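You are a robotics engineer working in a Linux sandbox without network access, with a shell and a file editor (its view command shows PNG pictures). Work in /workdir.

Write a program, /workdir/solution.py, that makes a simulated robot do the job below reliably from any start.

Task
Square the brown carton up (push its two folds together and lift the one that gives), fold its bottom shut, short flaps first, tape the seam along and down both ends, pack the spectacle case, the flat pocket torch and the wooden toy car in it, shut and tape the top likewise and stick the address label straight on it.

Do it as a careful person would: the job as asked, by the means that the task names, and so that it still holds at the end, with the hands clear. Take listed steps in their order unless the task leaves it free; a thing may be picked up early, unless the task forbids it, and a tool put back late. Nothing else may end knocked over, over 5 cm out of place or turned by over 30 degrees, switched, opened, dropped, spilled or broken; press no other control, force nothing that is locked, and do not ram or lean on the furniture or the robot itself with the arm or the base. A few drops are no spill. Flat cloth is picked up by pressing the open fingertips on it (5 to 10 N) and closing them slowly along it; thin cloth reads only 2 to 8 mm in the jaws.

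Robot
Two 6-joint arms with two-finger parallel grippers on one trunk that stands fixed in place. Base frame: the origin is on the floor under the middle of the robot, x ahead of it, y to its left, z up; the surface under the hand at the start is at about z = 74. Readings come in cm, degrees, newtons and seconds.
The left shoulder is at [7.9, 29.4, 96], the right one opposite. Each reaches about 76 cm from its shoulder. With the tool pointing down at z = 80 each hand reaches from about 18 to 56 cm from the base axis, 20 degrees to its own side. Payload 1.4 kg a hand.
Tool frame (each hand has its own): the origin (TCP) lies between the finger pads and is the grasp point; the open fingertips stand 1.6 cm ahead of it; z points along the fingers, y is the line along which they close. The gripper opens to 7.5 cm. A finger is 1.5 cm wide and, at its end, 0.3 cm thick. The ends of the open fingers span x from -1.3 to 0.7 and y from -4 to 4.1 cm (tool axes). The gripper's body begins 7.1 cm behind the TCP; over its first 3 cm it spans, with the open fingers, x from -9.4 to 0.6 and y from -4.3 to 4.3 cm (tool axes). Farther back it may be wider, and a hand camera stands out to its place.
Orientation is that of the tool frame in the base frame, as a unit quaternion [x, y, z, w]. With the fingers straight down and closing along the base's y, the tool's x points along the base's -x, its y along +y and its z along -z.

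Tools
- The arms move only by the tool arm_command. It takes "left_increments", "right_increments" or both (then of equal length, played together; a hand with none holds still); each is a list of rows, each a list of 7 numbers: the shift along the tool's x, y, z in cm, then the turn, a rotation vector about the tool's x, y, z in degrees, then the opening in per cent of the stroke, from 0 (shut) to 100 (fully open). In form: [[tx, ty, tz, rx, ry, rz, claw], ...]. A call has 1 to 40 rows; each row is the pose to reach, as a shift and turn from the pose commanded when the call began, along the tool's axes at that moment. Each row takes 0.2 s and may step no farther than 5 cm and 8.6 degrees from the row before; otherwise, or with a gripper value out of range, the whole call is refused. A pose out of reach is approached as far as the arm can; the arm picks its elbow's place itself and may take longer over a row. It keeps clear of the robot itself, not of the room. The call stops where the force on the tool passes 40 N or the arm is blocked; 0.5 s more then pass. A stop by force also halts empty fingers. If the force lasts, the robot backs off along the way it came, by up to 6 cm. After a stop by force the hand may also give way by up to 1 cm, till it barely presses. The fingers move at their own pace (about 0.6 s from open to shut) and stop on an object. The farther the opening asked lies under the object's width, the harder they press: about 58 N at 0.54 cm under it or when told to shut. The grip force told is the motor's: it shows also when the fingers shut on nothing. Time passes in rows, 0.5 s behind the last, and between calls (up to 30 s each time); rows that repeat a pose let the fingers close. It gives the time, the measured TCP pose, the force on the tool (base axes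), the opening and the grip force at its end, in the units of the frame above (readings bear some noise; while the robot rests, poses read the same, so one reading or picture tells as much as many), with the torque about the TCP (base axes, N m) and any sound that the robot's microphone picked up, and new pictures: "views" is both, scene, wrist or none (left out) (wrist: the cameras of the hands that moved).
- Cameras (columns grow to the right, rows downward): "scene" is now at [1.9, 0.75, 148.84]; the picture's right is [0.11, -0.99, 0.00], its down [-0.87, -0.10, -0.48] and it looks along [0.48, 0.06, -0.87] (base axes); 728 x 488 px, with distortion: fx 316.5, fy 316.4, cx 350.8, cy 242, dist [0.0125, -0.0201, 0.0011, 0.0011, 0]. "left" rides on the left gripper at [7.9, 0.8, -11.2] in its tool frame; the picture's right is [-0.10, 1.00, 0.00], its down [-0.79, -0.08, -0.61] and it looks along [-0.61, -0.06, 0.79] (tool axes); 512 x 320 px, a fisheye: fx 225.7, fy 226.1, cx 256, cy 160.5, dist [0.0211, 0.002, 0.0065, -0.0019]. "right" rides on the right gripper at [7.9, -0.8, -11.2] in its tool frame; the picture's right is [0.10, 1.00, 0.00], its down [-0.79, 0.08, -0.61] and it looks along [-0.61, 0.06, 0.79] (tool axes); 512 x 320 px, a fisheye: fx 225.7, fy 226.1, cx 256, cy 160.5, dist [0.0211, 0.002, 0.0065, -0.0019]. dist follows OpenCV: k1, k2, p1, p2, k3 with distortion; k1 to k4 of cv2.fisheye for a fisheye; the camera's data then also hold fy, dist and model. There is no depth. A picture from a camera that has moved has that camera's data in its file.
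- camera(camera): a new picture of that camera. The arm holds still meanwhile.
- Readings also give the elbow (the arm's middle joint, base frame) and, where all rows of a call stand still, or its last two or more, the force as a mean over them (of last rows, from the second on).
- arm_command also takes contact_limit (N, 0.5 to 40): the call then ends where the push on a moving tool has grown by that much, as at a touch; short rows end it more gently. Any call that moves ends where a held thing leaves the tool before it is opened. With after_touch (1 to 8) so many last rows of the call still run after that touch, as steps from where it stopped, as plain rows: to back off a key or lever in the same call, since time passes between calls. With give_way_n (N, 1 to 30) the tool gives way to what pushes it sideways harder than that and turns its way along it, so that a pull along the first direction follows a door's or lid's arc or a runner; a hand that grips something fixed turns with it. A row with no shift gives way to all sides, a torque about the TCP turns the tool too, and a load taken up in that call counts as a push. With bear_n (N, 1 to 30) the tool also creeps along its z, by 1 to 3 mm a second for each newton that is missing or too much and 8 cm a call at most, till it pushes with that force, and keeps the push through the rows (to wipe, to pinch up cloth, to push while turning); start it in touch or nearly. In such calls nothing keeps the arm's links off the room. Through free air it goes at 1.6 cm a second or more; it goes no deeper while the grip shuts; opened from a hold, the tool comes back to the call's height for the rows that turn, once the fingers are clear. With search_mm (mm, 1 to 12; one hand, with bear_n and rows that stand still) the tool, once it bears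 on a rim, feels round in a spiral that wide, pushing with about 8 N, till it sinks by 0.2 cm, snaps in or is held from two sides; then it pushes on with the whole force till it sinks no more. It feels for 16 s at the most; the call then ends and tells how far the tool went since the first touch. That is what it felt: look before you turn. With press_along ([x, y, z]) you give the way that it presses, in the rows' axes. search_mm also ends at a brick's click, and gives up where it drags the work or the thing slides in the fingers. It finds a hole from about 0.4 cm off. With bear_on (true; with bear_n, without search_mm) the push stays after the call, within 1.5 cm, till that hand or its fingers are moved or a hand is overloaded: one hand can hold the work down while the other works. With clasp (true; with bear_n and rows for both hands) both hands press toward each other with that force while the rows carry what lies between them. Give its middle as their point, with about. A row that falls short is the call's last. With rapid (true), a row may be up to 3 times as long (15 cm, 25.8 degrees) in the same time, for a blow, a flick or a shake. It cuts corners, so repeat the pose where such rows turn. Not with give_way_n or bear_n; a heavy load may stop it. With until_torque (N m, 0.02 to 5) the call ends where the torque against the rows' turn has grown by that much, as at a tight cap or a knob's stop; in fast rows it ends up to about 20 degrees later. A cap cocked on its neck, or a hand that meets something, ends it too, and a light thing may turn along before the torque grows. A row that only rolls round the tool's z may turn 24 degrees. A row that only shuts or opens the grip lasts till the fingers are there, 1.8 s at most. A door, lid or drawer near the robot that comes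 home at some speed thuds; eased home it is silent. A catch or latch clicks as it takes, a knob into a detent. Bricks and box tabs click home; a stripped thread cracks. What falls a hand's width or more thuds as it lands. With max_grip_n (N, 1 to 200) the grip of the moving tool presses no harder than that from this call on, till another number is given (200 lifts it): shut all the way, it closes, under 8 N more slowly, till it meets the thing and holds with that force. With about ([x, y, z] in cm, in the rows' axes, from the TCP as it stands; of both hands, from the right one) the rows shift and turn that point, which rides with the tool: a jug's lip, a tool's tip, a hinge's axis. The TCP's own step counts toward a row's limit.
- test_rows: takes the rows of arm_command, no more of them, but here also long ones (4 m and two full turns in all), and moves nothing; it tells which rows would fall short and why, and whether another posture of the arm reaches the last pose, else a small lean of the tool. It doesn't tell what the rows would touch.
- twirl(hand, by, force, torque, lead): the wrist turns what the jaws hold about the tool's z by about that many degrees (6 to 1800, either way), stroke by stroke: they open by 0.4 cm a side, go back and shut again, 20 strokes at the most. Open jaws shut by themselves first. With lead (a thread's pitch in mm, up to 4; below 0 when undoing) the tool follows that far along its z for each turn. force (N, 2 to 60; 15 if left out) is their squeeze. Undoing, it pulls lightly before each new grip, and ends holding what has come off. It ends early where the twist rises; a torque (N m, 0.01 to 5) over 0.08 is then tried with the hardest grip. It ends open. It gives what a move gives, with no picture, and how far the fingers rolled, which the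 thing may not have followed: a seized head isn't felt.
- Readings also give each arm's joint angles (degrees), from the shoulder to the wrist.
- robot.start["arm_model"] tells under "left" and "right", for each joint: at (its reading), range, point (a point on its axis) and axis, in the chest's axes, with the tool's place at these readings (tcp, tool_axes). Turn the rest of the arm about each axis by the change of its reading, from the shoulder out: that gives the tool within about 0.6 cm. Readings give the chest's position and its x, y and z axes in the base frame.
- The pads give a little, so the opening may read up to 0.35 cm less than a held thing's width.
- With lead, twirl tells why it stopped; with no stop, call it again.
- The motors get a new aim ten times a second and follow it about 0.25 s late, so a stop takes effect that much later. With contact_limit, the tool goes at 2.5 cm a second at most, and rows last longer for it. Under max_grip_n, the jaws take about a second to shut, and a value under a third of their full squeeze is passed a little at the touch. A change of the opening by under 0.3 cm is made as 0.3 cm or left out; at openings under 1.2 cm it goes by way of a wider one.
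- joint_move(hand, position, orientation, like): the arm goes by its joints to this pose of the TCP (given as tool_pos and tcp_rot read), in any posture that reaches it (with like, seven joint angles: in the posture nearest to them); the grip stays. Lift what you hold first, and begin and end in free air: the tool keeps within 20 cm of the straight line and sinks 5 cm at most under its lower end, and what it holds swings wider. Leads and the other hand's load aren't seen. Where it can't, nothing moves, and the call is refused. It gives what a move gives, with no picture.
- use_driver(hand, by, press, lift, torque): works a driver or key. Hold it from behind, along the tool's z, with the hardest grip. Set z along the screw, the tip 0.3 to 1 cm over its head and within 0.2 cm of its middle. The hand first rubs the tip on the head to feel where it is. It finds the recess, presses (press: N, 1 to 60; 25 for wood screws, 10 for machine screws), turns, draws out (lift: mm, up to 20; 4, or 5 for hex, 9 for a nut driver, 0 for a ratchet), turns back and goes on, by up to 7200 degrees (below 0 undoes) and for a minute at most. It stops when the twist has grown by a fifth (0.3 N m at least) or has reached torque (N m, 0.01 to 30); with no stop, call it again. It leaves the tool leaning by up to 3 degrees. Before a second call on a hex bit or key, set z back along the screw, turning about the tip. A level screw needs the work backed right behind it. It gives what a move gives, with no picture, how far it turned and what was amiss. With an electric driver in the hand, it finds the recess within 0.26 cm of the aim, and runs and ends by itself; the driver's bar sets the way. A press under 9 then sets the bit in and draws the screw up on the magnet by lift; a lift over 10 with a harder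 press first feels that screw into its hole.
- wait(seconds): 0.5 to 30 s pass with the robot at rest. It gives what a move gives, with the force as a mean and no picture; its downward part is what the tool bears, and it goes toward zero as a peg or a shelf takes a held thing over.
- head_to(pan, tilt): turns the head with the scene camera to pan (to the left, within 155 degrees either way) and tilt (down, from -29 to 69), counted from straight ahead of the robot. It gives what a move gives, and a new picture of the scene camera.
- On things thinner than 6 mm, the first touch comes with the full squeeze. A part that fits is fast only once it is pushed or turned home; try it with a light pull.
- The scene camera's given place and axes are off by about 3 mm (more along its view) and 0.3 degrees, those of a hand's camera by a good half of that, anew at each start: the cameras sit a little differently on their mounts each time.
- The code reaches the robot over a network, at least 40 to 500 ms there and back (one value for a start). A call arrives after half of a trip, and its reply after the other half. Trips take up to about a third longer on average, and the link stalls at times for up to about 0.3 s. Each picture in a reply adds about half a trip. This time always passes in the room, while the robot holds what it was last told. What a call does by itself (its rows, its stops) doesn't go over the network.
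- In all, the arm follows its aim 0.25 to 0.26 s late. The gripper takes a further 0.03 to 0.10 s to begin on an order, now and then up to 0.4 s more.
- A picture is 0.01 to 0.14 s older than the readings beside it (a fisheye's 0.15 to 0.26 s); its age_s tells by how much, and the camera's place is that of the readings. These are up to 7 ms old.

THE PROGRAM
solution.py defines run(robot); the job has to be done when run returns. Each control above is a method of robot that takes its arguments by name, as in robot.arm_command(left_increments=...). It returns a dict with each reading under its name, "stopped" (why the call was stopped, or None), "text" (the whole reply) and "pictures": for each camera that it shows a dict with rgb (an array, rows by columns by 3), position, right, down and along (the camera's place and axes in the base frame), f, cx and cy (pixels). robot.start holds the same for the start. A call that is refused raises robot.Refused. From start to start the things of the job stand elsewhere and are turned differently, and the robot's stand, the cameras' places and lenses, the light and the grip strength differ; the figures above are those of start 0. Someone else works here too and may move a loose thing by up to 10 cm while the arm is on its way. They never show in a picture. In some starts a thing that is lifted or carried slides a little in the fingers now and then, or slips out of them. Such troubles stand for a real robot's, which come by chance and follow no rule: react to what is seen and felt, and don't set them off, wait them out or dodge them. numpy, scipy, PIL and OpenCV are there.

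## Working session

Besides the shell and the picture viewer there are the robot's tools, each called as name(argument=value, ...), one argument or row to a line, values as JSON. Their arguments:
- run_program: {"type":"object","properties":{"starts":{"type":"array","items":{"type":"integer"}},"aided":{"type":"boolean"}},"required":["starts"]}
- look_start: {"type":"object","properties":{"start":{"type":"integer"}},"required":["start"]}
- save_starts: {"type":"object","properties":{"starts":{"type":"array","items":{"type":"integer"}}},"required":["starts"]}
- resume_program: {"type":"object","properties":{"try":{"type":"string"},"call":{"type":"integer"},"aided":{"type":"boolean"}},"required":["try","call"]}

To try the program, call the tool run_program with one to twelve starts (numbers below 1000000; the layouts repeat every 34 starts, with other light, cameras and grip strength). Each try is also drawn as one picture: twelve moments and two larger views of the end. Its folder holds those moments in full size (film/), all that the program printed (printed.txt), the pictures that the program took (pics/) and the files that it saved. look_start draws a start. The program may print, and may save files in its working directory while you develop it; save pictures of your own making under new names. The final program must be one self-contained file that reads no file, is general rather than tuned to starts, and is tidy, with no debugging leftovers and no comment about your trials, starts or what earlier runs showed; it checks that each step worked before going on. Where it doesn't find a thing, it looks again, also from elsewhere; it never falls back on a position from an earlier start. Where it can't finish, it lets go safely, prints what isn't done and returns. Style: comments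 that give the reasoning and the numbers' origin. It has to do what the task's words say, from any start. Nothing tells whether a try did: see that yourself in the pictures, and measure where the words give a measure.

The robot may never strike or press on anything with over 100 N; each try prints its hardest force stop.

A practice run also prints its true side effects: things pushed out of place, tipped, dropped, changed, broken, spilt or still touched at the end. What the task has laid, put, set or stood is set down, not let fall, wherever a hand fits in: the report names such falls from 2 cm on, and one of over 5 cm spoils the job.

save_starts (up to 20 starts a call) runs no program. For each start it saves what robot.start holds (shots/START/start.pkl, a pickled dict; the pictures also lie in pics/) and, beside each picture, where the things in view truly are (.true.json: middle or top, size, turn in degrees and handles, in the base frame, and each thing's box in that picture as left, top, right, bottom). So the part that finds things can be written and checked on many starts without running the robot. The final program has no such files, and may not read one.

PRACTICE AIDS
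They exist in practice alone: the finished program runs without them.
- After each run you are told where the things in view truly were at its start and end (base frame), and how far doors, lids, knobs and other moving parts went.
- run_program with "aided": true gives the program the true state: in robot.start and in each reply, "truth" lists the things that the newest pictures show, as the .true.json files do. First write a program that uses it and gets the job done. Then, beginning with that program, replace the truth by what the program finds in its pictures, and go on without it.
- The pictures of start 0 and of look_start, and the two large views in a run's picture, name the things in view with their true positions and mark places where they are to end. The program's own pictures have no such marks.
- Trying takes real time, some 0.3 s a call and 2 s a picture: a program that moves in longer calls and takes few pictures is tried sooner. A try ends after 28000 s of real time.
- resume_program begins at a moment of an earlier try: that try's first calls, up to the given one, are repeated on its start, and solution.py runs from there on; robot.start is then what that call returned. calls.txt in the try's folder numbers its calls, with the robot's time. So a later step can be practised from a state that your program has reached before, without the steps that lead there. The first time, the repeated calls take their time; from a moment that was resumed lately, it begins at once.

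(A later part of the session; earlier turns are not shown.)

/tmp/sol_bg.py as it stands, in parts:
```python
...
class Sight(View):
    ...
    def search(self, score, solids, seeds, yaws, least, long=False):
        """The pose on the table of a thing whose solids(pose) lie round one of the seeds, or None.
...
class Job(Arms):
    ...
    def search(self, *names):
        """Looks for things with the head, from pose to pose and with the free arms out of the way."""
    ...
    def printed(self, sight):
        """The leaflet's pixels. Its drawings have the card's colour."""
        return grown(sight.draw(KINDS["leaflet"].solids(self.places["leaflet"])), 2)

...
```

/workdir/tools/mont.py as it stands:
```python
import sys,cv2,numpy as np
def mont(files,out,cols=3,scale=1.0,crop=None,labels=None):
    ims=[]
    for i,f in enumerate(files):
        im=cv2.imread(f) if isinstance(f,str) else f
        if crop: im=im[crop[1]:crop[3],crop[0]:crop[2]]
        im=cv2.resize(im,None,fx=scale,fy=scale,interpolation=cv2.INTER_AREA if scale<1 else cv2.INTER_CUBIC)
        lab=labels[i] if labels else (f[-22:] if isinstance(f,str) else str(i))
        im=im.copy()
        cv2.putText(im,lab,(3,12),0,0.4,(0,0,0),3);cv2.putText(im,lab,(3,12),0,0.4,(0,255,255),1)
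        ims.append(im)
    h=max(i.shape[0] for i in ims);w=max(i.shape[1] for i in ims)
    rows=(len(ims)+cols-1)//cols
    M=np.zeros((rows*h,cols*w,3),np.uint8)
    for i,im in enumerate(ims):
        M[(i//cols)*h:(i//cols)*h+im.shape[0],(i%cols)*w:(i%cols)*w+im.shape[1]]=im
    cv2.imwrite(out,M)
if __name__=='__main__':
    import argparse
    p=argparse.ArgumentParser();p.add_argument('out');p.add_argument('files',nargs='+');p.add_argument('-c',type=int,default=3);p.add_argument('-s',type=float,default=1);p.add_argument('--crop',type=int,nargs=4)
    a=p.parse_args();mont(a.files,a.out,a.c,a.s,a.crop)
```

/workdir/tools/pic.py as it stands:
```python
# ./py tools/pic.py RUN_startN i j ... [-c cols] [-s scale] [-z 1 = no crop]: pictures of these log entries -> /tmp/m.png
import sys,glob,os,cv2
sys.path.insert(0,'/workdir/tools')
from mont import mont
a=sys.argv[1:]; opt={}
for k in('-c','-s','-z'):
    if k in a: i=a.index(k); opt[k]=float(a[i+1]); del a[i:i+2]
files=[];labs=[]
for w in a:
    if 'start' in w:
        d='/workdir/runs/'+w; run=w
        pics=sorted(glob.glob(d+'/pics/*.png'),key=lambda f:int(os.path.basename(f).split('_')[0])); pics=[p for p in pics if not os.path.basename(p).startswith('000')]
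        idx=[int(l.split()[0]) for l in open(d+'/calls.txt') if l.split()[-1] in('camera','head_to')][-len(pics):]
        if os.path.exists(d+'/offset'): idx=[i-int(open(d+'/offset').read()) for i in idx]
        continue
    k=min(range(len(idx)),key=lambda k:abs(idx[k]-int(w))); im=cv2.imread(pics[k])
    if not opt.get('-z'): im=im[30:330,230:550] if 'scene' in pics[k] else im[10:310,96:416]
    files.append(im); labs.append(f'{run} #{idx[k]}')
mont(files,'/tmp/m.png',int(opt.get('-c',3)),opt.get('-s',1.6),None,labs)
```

```bash
cd /workdir && sed -n 44,72p runs/080_start17/printed.txt | cut -c1-150; ./py tools/tape.py 080_start17 252 290 | cut -c1-150; ./py tools/pic.py 080_start17 298 358 -c 2 -s 1.4
```

```text
   clasp 1.7 lacking 2.7 nearer 0.0 give 0.17
   clasp 1.7 lacking -0.8 nearer 0.4 give 0.17
   seen [ 42.6 -19.   87. ] -49 90 moved [0.1 0.5] err [-0.4  0.2 -0. ] 0 true shear [89.8] tilt 90
== slide_to #231 t507 cpu23
   seen [ 42.5 -18.9  87. ] -49 90 moved [-0.  0.] err [-0.4  0.2 -0. ] 0 true shear [89.8] tilt 90
   seen [ 42.3 -18.8  87. ] -49 90 moved [-0.2  0.2] err [-0.8  0.4 -0. ] 0 true shear [89.8] tilt 90
   dark 8 144 jut 0 182
   gape 0.11
== press_long_flaps #246 t532 cpu25
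   centre 1.7 0.98 -0.1 0.14
   wall 253 4.5 0 True
   heard 262 snap, rip
   centre -1.6 0.84 -0.1 0.12
   heard 265 snap, rip
   centre 0.6 0.97 0.3 0.19
   end 285 4 0 ['rip']
   heard 286 snap
== draw_tape #287 t614 cpu26
  !! margin 288 left -1.3 [-32.  65. -72.  76. -46. -31.] tape_once
  !! margin 296 left -1.1 [-28.  63. -70.  77. -45. -30.] park
   seen [ 42.  -18.6  87. ] -48 90 moved [-0.4  0.2] err [-0.6  0.3 -0. ] 1 true shear [] tilt 90
== slide_to #297 t641 cpu27
   seen [ 42.  -18.5  87. ] -49 90 moved [0.  0.1] err [-0.6  0.4 -0. ] 0 true shear [90.0] tilt 90
== press_long_flaps #308 t665 cpu28
   centre -2.5 0.84 -0.1 0.08
   wall 315 4.5 0 True
   centre -0.8 0.79 -0.3 0.08
   centre 0.3 0.97 -3.0 0.00
   end 345 4 0 ['rip']
252 R roller [-15.8  -1.5  -4.6] lean 8 F [-1.  0. -6.] TRUE [-12.5  -1.2  -5. ] lean 16 yaw 2 tip -2 box [-0.8 -0.3] 0 L 0.4 16  rip
253 R roller [-15.7  -1.7  -3. ] lean 8 F [-2.  2. -5.] TRUE [-12.3  -1.4  -3.3] lean 17 yaw 4 tip -1 box [-0.8 -0.3] 0 L 0.4 17  rip
254 R roller [-15.7  -1.9  -1.8] lean 8 F [-1.  2. -6.] TRUE [-12.5  -1.5  -2.1] lean 16 yaw 4 tip -1 box [-0.8 -0.3] 0 L 0.4 17 
255 R roller [-15.8  -1.8  -1.4] lean 8 F [-6. -1. -3.] TRUE [-12.6  -1.5  -1.9] lean 16 yaw 3 tip -1 box [-0.8 -0.3] 0 L 0.4 16 
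256 R roller [-15.8  -1.9  -1.1] lean 8 F [-1.  1. -5.] TRUE [-12.6  -1.5  -1.5] lean 16 yaw 3 tip -1 box [-0.8 -0.3] 0 L 0.4 16 
257 R roller [-15.8  -1.9  -0.7] lean 8 F [-1.  1. -6.] TRUE [-12.5  -1.5  -1.1] lean 16 yaw 4 tip -1 box [-0.8 -0.3] 0 L 0.4 16 
258 R roller [-15.8  -1.8  -0.3] lean 8 F [-1.  2. -6.] TRUE [-12.5  -1.5  -0.6] lean 16 yaw 4 tip -1 box [-0.8 -0.3] 0 L 0.4 17 
259 R roller [-15.7  -1.9   0.3] lean 8 F [ 1.  1. -5.] TRUE [-12.4  -1.5  -0.1] lean 16 yaw 3 tip -2 box [-0.8 -0.3] 0 L 0.4 16 
260 R roller [-14.8  -2.    1. ] lean 10 F [ 0.  1. -3.] TRUE [-11.5  -1.5   0.8] lean 18 yaw 2 tip -2 box [-0.8 -0.3] 0 L 0.4 16 
261 R roller [-12.   -1.2   1.5] lean 15 F [ 2.  2. -6.] TRUE [-8.5 -0.9  1.6] lean 23 yaw 3 tip 0 box [-0.8 -0.3] 0 L 0.4 16 
262 R roller [-12.4  -2.    1. ] lean 11 F [-2. -1.  5.] TRUE [-8.5 -1.4  1.1] lean 20 yaw 1 tip -1 box [-0.8 -0.3] 0 L 0.4 17  snap, rip
263 R roller [-11.3  -2.4   1.4] lean 7 F [-4. -1.  6.] TRUE [-7.4 -1.8  1.2] lean 17 yaw 2 tip -1 box [-0.8 -0.3] 0 L 0.4 16 
265 R roller [-4.8 -2.2  2.4] lean -4 F [-3.  0.  6.] TRUE [-1.4 -1.8  1.2] lean 4 yaw 3 tip -3 box [-0.8 -0.3] 0 L 0.4 17  snap, rip
266 R roller [ 0.4 -0.7  3.1] lean -11 F [-2. -1.  3.] TRUE [3.4 0.4 1.1] lean -3 yaw 0 tip -2 box [-0.8 -0.3] 0 L 0.4 16  rip
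267 L roller [ 0.4 -0.7  3.1] lean -11 F [-2. -1.  3.] TRUE [3.4 0.4 1.1] lean -3 yaw 0 tip -2 box [-0.8 -0.3] 0 L 5.4 -0 
268 L roller [ 0.5 -0.6  3.1] lean -11 F [-1.  0.  2.] TRUE [3.5 0.3 1.2] lean -3 yaw 2 tip -2 box [-0.8 -0.3] 0 L 2.9 0 
269 L roller [ 0.5 -0.6  3.1] lean -11 F [-2. -0.  3.] TRUE [3.5 0.3 1.2] lean -3 yaw 2 tip -2 box [-0.8 -0.2] 0 L 0.6 3 
270 L roller [ 0.5 -0.6  3.1] lean -11 F [-1. -0.  3.] TRUE [3.4 0.4 1.1] lean -3 yaw 0 tip -2 box [-0.8 -0.2] 0 L 0.2 10 
271 L roller [ 0.5 -0.6  3.1] lean -11 F [-0.  0.  3.] TRUE [3.4 0.4 1.1] lean -3 yaw 0 tip -2 box [-0.8 -0.2] 0 L 0.0 16 
272 L roller [ 0.5 -0.6  3.1] lean -11 F [-0.  0.  3.] TRUE [3.4 0.2 1.1] lean -3 yaw 0 tip -2 box [-0.8 -0.1] 0 L 0.0 15 
274 R roller [ 2.2 -1.   3.8] lean -24 F [-0. -0.  2.] TRUE [ 4.2 -0.3  1.2] lean -18 yaw 2 tip -2 box [-0.8  0.1] 0 L 0.0 15  rip
275 R roller [ 4.6 -0.3  4. ] lean -38 F [-1. -1.  3.] TRUE [5.5 0.4 1. ] lean -33 yaw -0 tip -0 box [-0.8  0.1] 0 L 0.0 16 
276 R roller [ 5.8 -0.2  3.9] lean -52 F [-0.  1.  2.] TRUE [ 5.9 -0.1  1.1] lean -48 yaw 0 tip 0 box [-0.8  0.1] 0 L 0.0 17  rip
277 R roller [ 7.8 -0.8  3.8] lean -52 F [-1.  1.  0.] TRUE [ 7.8 -0.7  1. ] lean -49 yaw 0 tip 0 box [-0.8  0.1] 0 L 0.0 16  rip
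278 R roller [ 8.7 -1.   3.7] lean -52 F [-1.  1. -1.] TRUE [ 8.6 -1.1  1. ] lean -48 yaw -0 tip 0 box [-0.8  0.1] 0 L 0.0 16 
279 R roller [ 9.6 -1.1  3.7] lean -52 F [-2.  1.  0.] TRUE [ 9.4 -1.1  1. ] lean -48 yaw -0 tip 0 box [-0.8  0.1] 0 L 0.0 16  rip
280 R roller [10.5 -0.9  3.7] lean -51 F [-1.  0. -1.] TRUE [10.5 -1.   1. ] lean -48 yaw -1 tip 0 box [-0.8  0.1] 0 L 0.0 15 
281 R roller [12.7 -1.3  2.5] lean -48 F [-1.  1. -4.] TRUE [12.8 -1.3 -0.2] lean -45 yaw -1 tip -0 box [-0.8  0.1] 0 L 0.0 16 
282 R roller [13.3 -0.5  1.3] lean -51 F [-0.  1. -4.] TRUE [13.2 -0.8 -1.3] lean -48 yaw -2 tip 0 box [-0.8  0.1] 0 L 0.0 16 
283 R roller [12.1 -1.3  0.8] lean -48 F [ 7. -1. -3.] TRUE [12.6 -1.6 -1.9] lean -44 yaw -2 tip -2 box [-0.8  0.1] 0 L 0.0 16  rip
284 R roller [12.4  0.2  1.5] lean -51 F [ 3.  1. -5.] TRUE [12.8 -0.3 -1.1] lean -47 yaw -2 tip -1 box [-0.8  0.1] 0 L 0.0 16 
285 R roller [12.4 -0.3 -2. ] lean -51 F [ 5.  1. -3.] TRUE [12.6 -0.8 -4.5] lean -48 yaw -1 tip -1 box [-0.8  0.1] 0 L 0.0 16  rip
286 R roller [12.2 -0.6 -1.8] lean -44 F [ 4. -0. -6.] TRUE [12.7 -0.7 -4.6] lean -40 yaw -1 tip -1 box [-0.8  0.1] 0 L 0.0 16  snap
287 R roller [18.  -0.5  6.2] lean -22 F [-0. -0. -5.] TRUE [19.1  0.2  3.6] lean -18 yaw -0 tip 0 box [-0.8  0.1] 0 L 0.0 15 
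288 L roller [18.  -0.5  6.2] lean -22 F [-1.  0. -5.] TRUE [18.9  0.3  3.7] lean -18 yaw 1 tip -0 box [-0.4 -0.1] 0 L 4.5 -0 
289 L roller [-41.7  17.1 -12.6] lean -19 F [ 0.  0. -4.] TRUE [-43.4  17.1 -12.6] lean -25 yaw 3 tip 83 box [-0.4 -0.1] 0 L 4.7 1 
290 R roller [-42.   17.9 -13.2] lean -21 F [ 1. -2. -4.] TRUE [-43.4  17.9 -14.4] lean -26 yaw -7 tip 82 box [-0.4 -0.1] 0 L 4.7 0 
```

View /tmp/m.png

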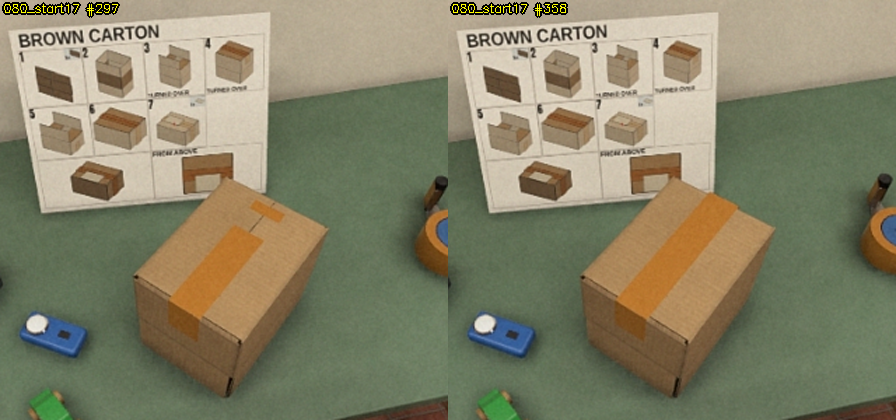

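```bash
cd /workdir && ls runs/080_start16/pics | grep right | tail -5; grep -n camera runs/080_start16/calls.txt | tail -4; ./py - <<'EOF'
import cv2,glob,numpy as np
ims=[cv2.imread(sorted(glob.glob(f'runs/080_start{s}/pics/*right.png'))[-1]) for s in (16,4)]
cv2.imwrite('/tmp/m.png',np.hstack(ims))
EOF
sed -n 1,75p src/see.py
```

```text
454_right.png
582_right.json
582_right.png
684_right.json
684_right.png
652:652 1466.5 s camera
653:653 1467.1 s camera
655:655 1471.2 s camera
666:666 1489.7 s camera


# ---------------------------------------------------------------- seeing
# Colours as log(red / green) and log(blue / green), less those of the table. That cancels the
# light and the camera's cast: what is left varies by about 0.03.
TINTS = {"table": (0, 0), "card": (0.4, -0.16), "tape": (0.6, -0.5), "red": (0.98, 0.28), "blue": (-0.22, 0.55),
         "lime": (-0.6, -0.5), "grey": (0.17, 0.17), "floor": (0.7, 0)}


def log_colours(rgb):
    c = np.log(cv2.GaussianBlur(rgb, (0, 0), 0.8).astype(np.float32) + 4)
    return np.dstack([c[..., 0] - c[..., 1], c[..., 2] - c[..., 1], c[..., 1]])


def table_colour(rgb):
    """The colour of the dull green table, or None if hardly any of it shows."""
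    c = log_colours(rgb)
    green = (np.abs(c[..., 0] + 0.18) < 0.15) & (np.abs(c[..., 1] + 0.3) < 0.2)
    return np.median(c[green], 0) if green.mean() > 0.03 else None


def corners(block):
    return apply(block.T, np.array(list(itertools.product((-1, 1), repeat=3))) * block.half)


def prism(T, outline, low, high):
    """The points of an outline in the xy plane of T, at two heights."""
    return apply(T, [[x, y, z] for x, y in outline for z in (low, high)])


def oblong(length, width, round_by=0.0):
    return [(i * (length / 2 - a), j * (width / 2 - b)) for i in (-1, 1) for j in (-1, 1)
            for a, b in ((round_by, 0), (0, round_by))]


def circle(x, y, radius):
    return [(x + radius * cos(a), y + radius * sin(a)) for a in range(0, 360, 20)]


def lying(x, y, yaw):
    return pose([x, y, TABLE], rot(Z, yaw))


def grown(mask, by):
    return cv2.dilate(mask.astype(np.uint8), cv2.getStructuringElement(cv2.MORPH_ELLIPSE, (2 * by + 1,) * 2)) > 0


class Sight(View):
    """A view whose pixels are sorted by colour. Things are found by fitting their outlines to these."""

    def __init__(self, pic, table, tcp=None):
        super().__init__(pic)
        self.tcp = tcp  # of the hand that carries the camera
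        c = log_colours(self.rgb) - table
        self.light = c[..., 2]
        self.kinds = np.argmin([np.hypot(c[..., 0] - a, c[..., 1] - b) for a, b in TINTS.values()], 0)
        # The fingers are so dark that their tint means nothing.
        self.kinds[self.light < -2.0] = list(TINTS).index("grey")

    def mask(self, *names):
        return np.isin(self.kinds, [list(TINTS).index(name) for name in names])

    def draw(self, solids, window=None, zoom=1):
        """The silhouette of convex solids, each given by its points, within a window (x, y, width, height)."""
        x, y, w, h = window or (0, 0, *self.kinds.shape[::-1])
        canvas = np.zeros((h * zoom, w * zoom), np.uint8)
        px = ((self.project(np.vstack(solids)) - (x, y) + 0.5) * zoom - 0.5) * 16
        for part in np.split(px.round().astype(np.int32), np.cumsum([len(s) for s in solids])[:-1]):
            cv2.fillConvexPoly(canvas, cv2.convexHull(part), 1, shift=4)
        return canvas

    def behind(self, spheres, margin=1.5):
        """The pixels that these balls may cover."""
        cube = np.array([unit(d) for d in itertools.product((-1, 0, 1), repeat=3) if any(d)])
        ahead = [b for b in spheres if (b[:3] - self.T[:3, 3]) @ self.T[:3, 2] > b[3] + margin]
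```

View /tmp/m.png

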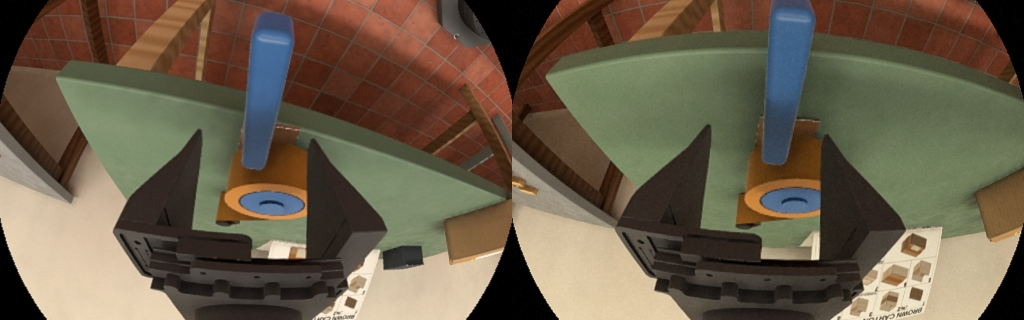

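```bash
cd /workdir && cat tools/tape.py | head -40; cat > tools/tails.py <<'EOF'
import subprocess,sys,glob,re
for d in sorted(sum([glob.glob(f'/workdir/runs/{p}_start*') for p in sys.argv[1:]],[])):
    run=d.split('/')[-1]; txt=open(d+'/printed.txt').read(); out=[]
    for m in re.finditer(r'== press_long_flaps #(\d+)(?:(?!== press_long).)*?== draw_tape #(\d+)',txt,re.S):
        rows=subprocess.run(['/workdir/py','/workdir/tools/tape.py',run,m[1],m[2]],capture_output=True,text=True).stdout.split('\n')
        R=[(list(map(float,re.search(r'TRUE \[(.*?)\]',l)[1].split())),l) for l in rows if 'TRUE [' in l and ' R ' in l]
        first=next((k for k,(p,l) in enumerate(R) if 'rip' in l),None)
        snaps=[p for p,l in R if 'snap' in l]
        if first is not None: out.append(f"start {R[first-1][0][2]:.1f}>{R[first][0][2]:.1f} y{R[first][0][1]:.1f} snaps "+' '.join(f'{p[0]:.0f}/{p[2]:.1f}' for p in snaps))
    print(run,' || '.join(out))
EOF
python3 tools/tails.py 079 080
```

```text
# ./py tools/tape.py RUN i j : roller (read, true) in the seam frame; true is relative to the true carton
import sys
exec(open('/workdir/tools/st.py').read())
from scipy.optimize import least_squares
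run=sys.argv[1]; a,b=int(sys.argv[2]),int(sys.argv[3]); L=pickle.load(open(f'/workdir/runs/{run}/log.pkl','rb')); job=load(run,a); seam=Seam(job.carton)
B=np.column_stack([seam.way,cross(Z,seam.way),Z]); MID=vec(-14.15,5,0); HANDLE=vec(-8.85,-1.8,0)
for l in L:
    g={x['name']:x for x in l.get('truth') or []}.get('blue tape gun')
    if g and abs(g.get('tilt',0))<2 and g['centre'][2]<78 and 'handles' in g: HANDLE=rot(Z,-g['yaw'])@(vec(*g['handles'][0])-vec(*g['centre'])); break
def true_gun(g,G):
    def f(r):
        R=Rot.from_rotvec(r).as_matrix()@G[:3,:3]
        return [*((R@HANDLE-(vec(*g['handles'][0])-vec(*g['centre'])))/0.05),(acos(R[2,2])-g.get('tilt',0))/0.4,wrap(bearing(R[:,0])-g['yaw'])/0.4*min(1,3*np.hypot(*R[:2,0])),*(r/0.2)]
    R=Rot.from_rotvec(least_squares(f,np.zeros(3)).x).as_matrix()@G[:3,:3]
    return pose(vec(*g['centre'])-R@MID,R)
for i in range(a,b+1):
    l=L[i]
    if 'right_tool_pos' not in l: continue
    job.now=l; G=job.at('right')@inv(TAPING_GRIP); t={x['name']:x for x in l.get('truth') or []}; g=t.get('blue tape gun'); c=t.get('brown carton')
    s=f"{i} {'LR'['right_cmd' in l]} roller {(G[:3,3]-seam.top)@B} lean {90-acos(G[:3,0]@seam.way):.0f} F {(job.force('right')@B).round()}"
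    if g and c and 'handles' in g:
        T=true_gun(g,G); box=min([(vec(*c["centre"])-job.carton.side(k)[0]-.17*job.carton.side(k)[2])@B for k in(1,3)],key=np.linalg.norm); dy=wrap(c['yaw']-bearing(job.carton.seam),180); p=(T[:3,3]-seam.top)@B-box*[1,1,0]; p[1]-=p[0]*sin(dy)
        s+=f" TRUE {p} lean {90-acos(T[:3,0]@seam.way):.0f} yaw {90-acos(T[:3,2]@seam.way):.0f} tip {90-acos(T[2,2]):.0f} box {box[:2]} {dy:.0f}"
    print(s,f"L {job.tip('left')[2]-seam.top[2]:.1f} {job.force('left')[2]:.0f}",l['text'].partition('heard:')[2].split('\n')[0])
079_start0 start -5.8>-4.2 y-0.9 snaps 13/-4.2
079_start11 
079_start13 start -4.3>-4.6 y-0.2 snaps 13/-4.6
079_start14 start -4.1>-4.2 y-0.0 snaps 12/-4.6
079_start2 start -6.9>-5.3 y-0.7 snaps 12/-2.8 || start -5.5>-3.8 y-0.4 snaps 12/-4.6 || start -5.1>-5.4 y-0.6 snaps 12/-4.5 || start -5.4>-3.7 y-0.2 snaps 12/-4.6
079_start20 start -6.0>-4.3 y-0.5 snaps 0/3.2 12/-4.5 || start -5.9>-4.5 y-0.9 snaps 21/4.8 || start -6.1>-6.1 y-0.6 snaps -12/-4.4 12/-4.9
079_start3 start -3.9>-4.1 y-0.2 snaps 13/-4.4
079_start6 start -4.2>-4.3 y-0.4 snaps 13/-4.5 || start -4.4>-4.6 y-0.1 snaps 13/-4.9
079_start7 start -5.2>-5.3 y-1.0 snaps 1/1.9 13/-4.5 || start -4.9>-5.2 y-0.8 snaps 12/-4.5 || start -5.0>-5.3 y-0.5 snaps 12/-4.9
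079_start8 
080_start1 start -5.9>-4.2 y-0.8 snaps 13/-5.1
080_start10 start -5.3>-3.7 y-0.6 snaps 12/-4.5 || start -5.5>-5.4 y-0.3 snaps 12/-4.9
080_start15 
080_start16 start -4.8>-4.7 y-0.1 snaps 13/-4.4 || start -4.5>-4.5 y0.1 snaps 12/-4.7
080_start17 start -5.7>-5.0 y-1.2 snaps -8/1.1 -1/1.2 13/-4.6 || start -4.0>-4.4 y-1.3 snaps 13/-4.4 || start -4.5>-5.3 y-0.6 snaps 13/-4.9
080_start18 start -5.5>-3.7 y-0.8 snaps 13/-4.7
080_start19 start -5.2>-5.0 y-0.3 snaps 13/-4.6 || start -4.9>-5.1 y-0.5 snaps 13/-4.9
080_start4 start -4.8>-4.7 y-0.2 snaps 13/-4.8 || start -4.8>-5.0 y-0.2 snaps 13/-5.1
```

```bash
cd /workdir; ls; wc -l src/*.py; cat build; ls tools
```

```text
__pycache__
build
last
pics
py
runs
shots
show
solution.py
src
start0
tools
view
   341 src/arms.py
    38 src/base0.py
   138 src/dbg.py
   135 src/dev.py
    22 src/e1.py
    39 src/e10.py
    50 src/e11.py
    48 src/e12.py
    58 src/e13.py
    36 src/e14.py
    45 src/e15.py
    53 src/e16.py
    57 src/e17.py
    50 src/e18.py
    47 src/e19.py
    12 src/e2.py
    54 src/e20.py
    38 src/e21.py
    47 src/e22.py
    64 src/e23.py
    59 src/e24.py
    49 src/e25.py
    40 src/e26.py
    29 src/e3.py
     4 src/e30.py
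     8 src/e31.py
     5 src/e32.py
     5 src/e33.py
     6 src/e34.py
    25 src/e35.py
    20 src/e4.py
     3 src/e40.py
     9 src/e41.py
    34 src/e42.py
     3 src/e43.py
     8 src/e44.py
     4 src/e45.py
     3 src/e46.py
    12 src/e47.py
    26 src/e5.py
    29 src/e6.py
    17 src/e7.py
    21 src/e8.py
    30 src/e9.py
   236 src/geo.py
   176 src/model.py
   263 src/see.py
   183 src/steps1.py
   257 src/steps2.py
   550 src/steps3.py
   451 src/steps4.py
   211 src/steps5.py
   152 src/steps6.py
    82 src/steps7.py
    34 src/x.py
  4416 total
#!/bin/bash
# ./build e9 [RUN CALL] -> dev solution (with the commanded state of that moment)
cd /workdir; (cat src/geo.py src/model.py src/arms.py src/see.py $(ls src/steps*.py 2>/dev/null) src/dbg.py src/$1.py; [ -n "$2" ] && python3 tools/resume.py $2 "$3") > solution.py; python3 -m py_compile solution.py
_a.py
_b.py
_c.py
_d.py
both.py
brief
common.py
darks.py
dry.py
dry_bg.py
ed.py
flapfit.py
flapset.py
flaptest.py
gunreach.py
handover.py
lag.py
lateral.py
lay.py
layover.py
lg.py
map.py
mont.py
opens.py
opens2.py
pic.py
resume.py
scan.py
slides.py
sq.py
st.py
standreach.py
summ.py
tails.py
tape.py
taperips.py
tr.py
tt.py
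turnreach.py
wallstart.py
world.py
wrist.py
```

```bash
cd /workdir; cat src/steps5.py
```

```text
# ---------------------------------------------------------------- turning over
# Between two finger ends the carton swings as on an axle. This point of the end walls is about level with its centre of
# mass and nearer, so that the carton comes to hang with its far wall down once it is lifted by 5.5 cm.
AXLE, LIFT = vec(0, -4.2, -1.6), 8.0
CLASP = 14  # N; the fingers hold on card with a seventh of their push, and the carton weighs 1 N


def laid_over(carton, shift, turn=90):
    """The carton after such a turn and a shift, seen from its open end."""
    T = turned(carton.T, carton.seam, -turn, apply(carton.T, AXLE)) @ pose(0 * Z, rot(X, 180))
    return Carton(T, carton.shear, carton.lower, carton.upper).moved(shift).resting()


def clasp_plan(job, shift, skip=()):
    """The hands only shift, for the carton slides out between finger ends that turn. They keep out of its swing, and
    touch it with a corner: a finger's end that lies flat on the wall would keep it from swinging."""
    carton = job.carton
    swing = Block(carton.T @ pose(AXLE + 4 * Z), (LENGTH + 2 * CARD, 28, 36))

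    def way(hand, *slope):
        T, out = on_end_wall(carton, hand, AXLE, *slope), OUTWARD[hand] * carton.seam
        held = [T, shifted(T, LIFT * Z), shifted(T, shift + 0.8 * Z)]
        if abs(T[:3, 0] @ out) > 0.36 and all(solve(hand, squeezing(hand, H, -CLASP * out))[1] > 2 for H in held):
            return [shifted(T, 3 * out), *held, shifted(held[-1], 4 * out + 2 * Z)]

    return choose_clasp(job, way, (0, 30, -30, -45, 60, -60, 150, -150, 180),
                        lambda pitch, inward, roll: 3 * max(0, 0.55 - abs(cos(roll)) * cos(inward)),
                        work=[[swing]] * 3 + [laid_over(carton, shift).blocks()] * 2, skip=["carton", *skip])


def choose_lying_place(job, first=True):
    """How far to shift the carton so that it can be stood up again, were the loose things away. Reserves the room."""
    loose, best = ["tape gun", *GOODS], (-99, None, None)
    for along, across in sorted(itertools.product((0, -4, 4, 8), (0, 4, 8, 12)), key=lambda p: math.dist(p, (0, 4))):
        shift = along * job.carton.seam + across * job.carton.across
        cartons = carton_way(job, laid_over(job.carton, shift), loose)
        spheres = np.vstack([filled(c.blocks()) for c in cartons[:-1]])
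        score = min(room(spheres, job.others("carton", *loose) + TRUNK) - 0.5, job.inside_edge([cartons[0].middle]) - 7)
        plans = []
        for plan in (lambda: stand_plan(job, cartons, loose), lambda: clasp_plan(job, shift, loose)):
            if score > best[0]:
                plans.append(plan())
                score = min(score, plans[-1].score)
        if score > best[0]:
            ways = [("left", plans[0].way), *plans[1].way.items()]
            best = (score, shift, np.vstack([spheres, *[b for hand, way in ways for b in job.shapes(hand, way, 0)]]))
        if score > 0.5:
            break
    if best[0] < 0 and differ(job.carton.T, job.carton.but(T=job.bench).resting().T, 2, 5) and first:
        slide_to(job, job.bench, 2, 5)
        return choose_lying_place(job, False)
    if best[1] is None:
        raise Failed("found no place to turn the carton over")
    job.reserve(best[2])
    return best[1]


def tail_share(sight, carton):
    """How much of the tape on the left end shows where it would be."""
    middle = vec(-LENGTH / 2 - CARD, 0, (1 if carton.upper is None else -1) * (HEIGHT / 2 - 1.8))
    return sight.mask("tape")[sight.draw([prism(carton.T @ pose(middle), oblong(0, 4), -1.8, 1.8)]) > 0].mean()


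def see_which(job, *guesses):
    """Tells which way up the carton has come to rest. Its outlines are much alike, so the tape has the last word."""
    job.park(*HANDS)
    for head in HEAD_POSES[:3]:
        sight = job.look(head=head)
        fits = [job.fit_carton(sight, guess, 0, 7.5) for guess in guesses]
        shares = [tail_share(sight, carton) if carton else 0 for carton in fits]
        if TRACE: print("   which", shares)
        if max(shares) > 0.3:
            return job.put_carton(fits[np.argmax(shares)])
    raise Failed("lost sight of the carton")


def lay_over(job):
    """Lifts the carton between the hands till it has swung round, and lays it on its far wall."""
    shift = choose_lying_place(job)
    make_room(job)
    carton = job.carton
    try:
        carried = carry_clasped(job, feasible(clasp_plan(job, shift), "clasp the carton").way, CLASP)
    except Stopped:
        carried = True
        for hand in HANDS:
            job.back_off(hand)
    if carried:
        job.blocks["carton"] += laid_over(carton, shift).hull()
        see_which(job, carton.moved(shift), laid_over(carton, shift), laid_over(carton, shift, 180))
    job.reserve()


def turn_over(job):
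    """A quarter turn between the hands, and another one by a flap."""
    for _ in range(6):
        if job.carton.upper is None:
            lay_over(job)
    if job.carton.upper is None:
        raise Failed("the carton did not swing over")
    stand_up(job)
    if job.pinching("left"):
        steer(job, "left")
    else:
        slide_to(job, job.bench, 3, 7)
    spread_long_flaps(job)


# ---------------------------------------------------------------- packing
def in_carton(carton, along, across, height, tilt=0.0):
    """The hand pointing down into the carton with its camera toward the left end and its finger ends at that height over
    the bottom. It is 20.2 cm long, so it fits no other way. A tilt takes the finger ends toward the far wall."""
    p = carton.middle + along * carton.seam + across * carton.across + (height - HEIGHT / 2) * Z
    return tip_at(p, rot(carton.seam, tilt) @ frame(-Z, x=-carton.seam))


def packing_way(carton, across, height, tilt, ease):
    """The hand goes in with room on the fingers' side. Then it shifts till they touch the flap there, which leaves all
    the spare 1.8 cm to the camera, whatever the errors. Over the carton it leans as far as the arm's reach asks."""
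    rim = HEIGHT + FLAP
    return [in_carton(carton, -0.5, 0, rim + 3.5, ease), in_carton(carton, -0.5, 0, rim - 4, ease / 3),
            in_carton(carton, -0.5, 0, rim - 8.5), in_carton(carton, 2.0, 0, rim - 8.5),
            in_carton(carton, 1.6, across, rim - 9, tilt), in_carton(carton, 1.4, across, height + 1, tilt)]


# Where each thing goes: how far from the middle toward the far wall, on how high a bed, and the hand's tilt. The hand is
# too long to reach the carton's ends, so there are two lanes only and the torch lies on the case. The wrist's motor
# stands out toward the far flap, so that lane is nearer to the middle.
PACKING = {"spectacle case": (-3.6, 0, -5), "wooden toy car": (3.1, 0, 13), "flat pocket torch": (-3.4, 3.4, -2)}


def shows_inside(job, name):
    sight = job.look("right")
    mouth = prism(job.carton.T, oblong(LENGTH - 2, WIDTH - 2), -3, 0)
    return np.count_nonzero(sight.mask(GOODS[name][0]) & (sight.draw([mouth]) > 0)) > 150


def within_reach(job, name, spare, place):
    """Whether the right hand can take a good there from straight above, as it has to for packing, and also so many
    centimetres farther out. Near full stretch, the arm sags and swings."""
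    return any(score > spare / 3 - 0.5 and solve("right", shifted(place @ grip, HOVER * Z + spare * outward("right", place)))[1] > 0
               for score, _, grip in good_grips(job, name, place, "right", upright=True))


def at_hand(job, name):
    return within_reach(job, name, 1.5, job.places[name])


def passing_on(job, name):
    """What a good's new spot has to be like, if the right hand cannot pack it from the old one."""
    return partial(within_reach, job, name, 2.5), 0.15


def lies_inside(job, name):
    """Looks for a good that has been let go. The head sees it in the carton as if it lay on the table there."""
    if name not in job.places:
        job.search(name)
    if job.carton.hull()[0].distance(job.places[name][:3, 3] + Z) < 0:
        job.remove(name)
    return name not in job.places


@again_if_missed
@again_if_lost
def pack_good(job, name):
    def grip(place):
        if not within_reach(job, name, 0, place):
            raise Missed("cannot reach the " + name)
        return "right", good_grips(job, name, place, "right", upright=True)[0].way

    if lies_inside(job, name):
        return job.packed.add(name)
    for _ in range(3):
        if not at_hand(job, name):
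            move_good(job, name, *passing_on(job, name))
    job.park("left")
    take_good(job, name, grip)
    across, bed, tilt = PACKING[name]
    for _ in range(4):
        plan = feasible(job.choose("right", lambda ease: packing_way(job.carton, across, bed + 1.3, tilt, ease), [range(0, 31, 6)],
                                   cost=lambda ease: 0.04 * ease, enough=2.0, opening=job.width("right"), skip=["carton"]),
                        "reach into the carton")
        job.travel("right", plan.way[0], step=3, turn=6)
        if still_there(job):
            break
    job.settle({"right": plan.way[0]}, turn=True)
    job.move("right", *[job.ahead("right", T) for T in plan.way[1:3]], step=1.5, turn=4)
    job.move("right", *[job.ahead("right", T) for T in plan.way[3:]], step=1.2, turn=4)
    job.feel(["right"], -Z, farthest=2.2)
    let_go(job, "right", job.width("right") + (1.0 if name != "wooden toy car" else 1.4), 0)
    job.move("right", plan.way[-2], in_carton(job.carton, 1.2, 0, 11), *plan.way[1::-1], step=1.5, turn=4)
    if not shows_inside(job, name):
        raise Missed("the %s does not show in the carton" % name)
    job.packed.add(name)


def pack(job):
    """The car may go in at any time, so it goes first if it lies at hand or where the others have to be passed on."""
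    case, car, torch = PACKING
    for name in (case, torch, car):
        for blocking in (car, torch):
            if name not in job.places or at_hand(job, name) or moving_plan(job, name, *passing_on(job, name)).score > -1.5:
                break
            if blocking == car and car in job.places:
                pack_good(job, car)
            elif blocking == torch != name:
                move_good(job, torch, lambda place: place[1, 3] > 22)
        if name not in job.packed:
            pack_good(job, name)
```

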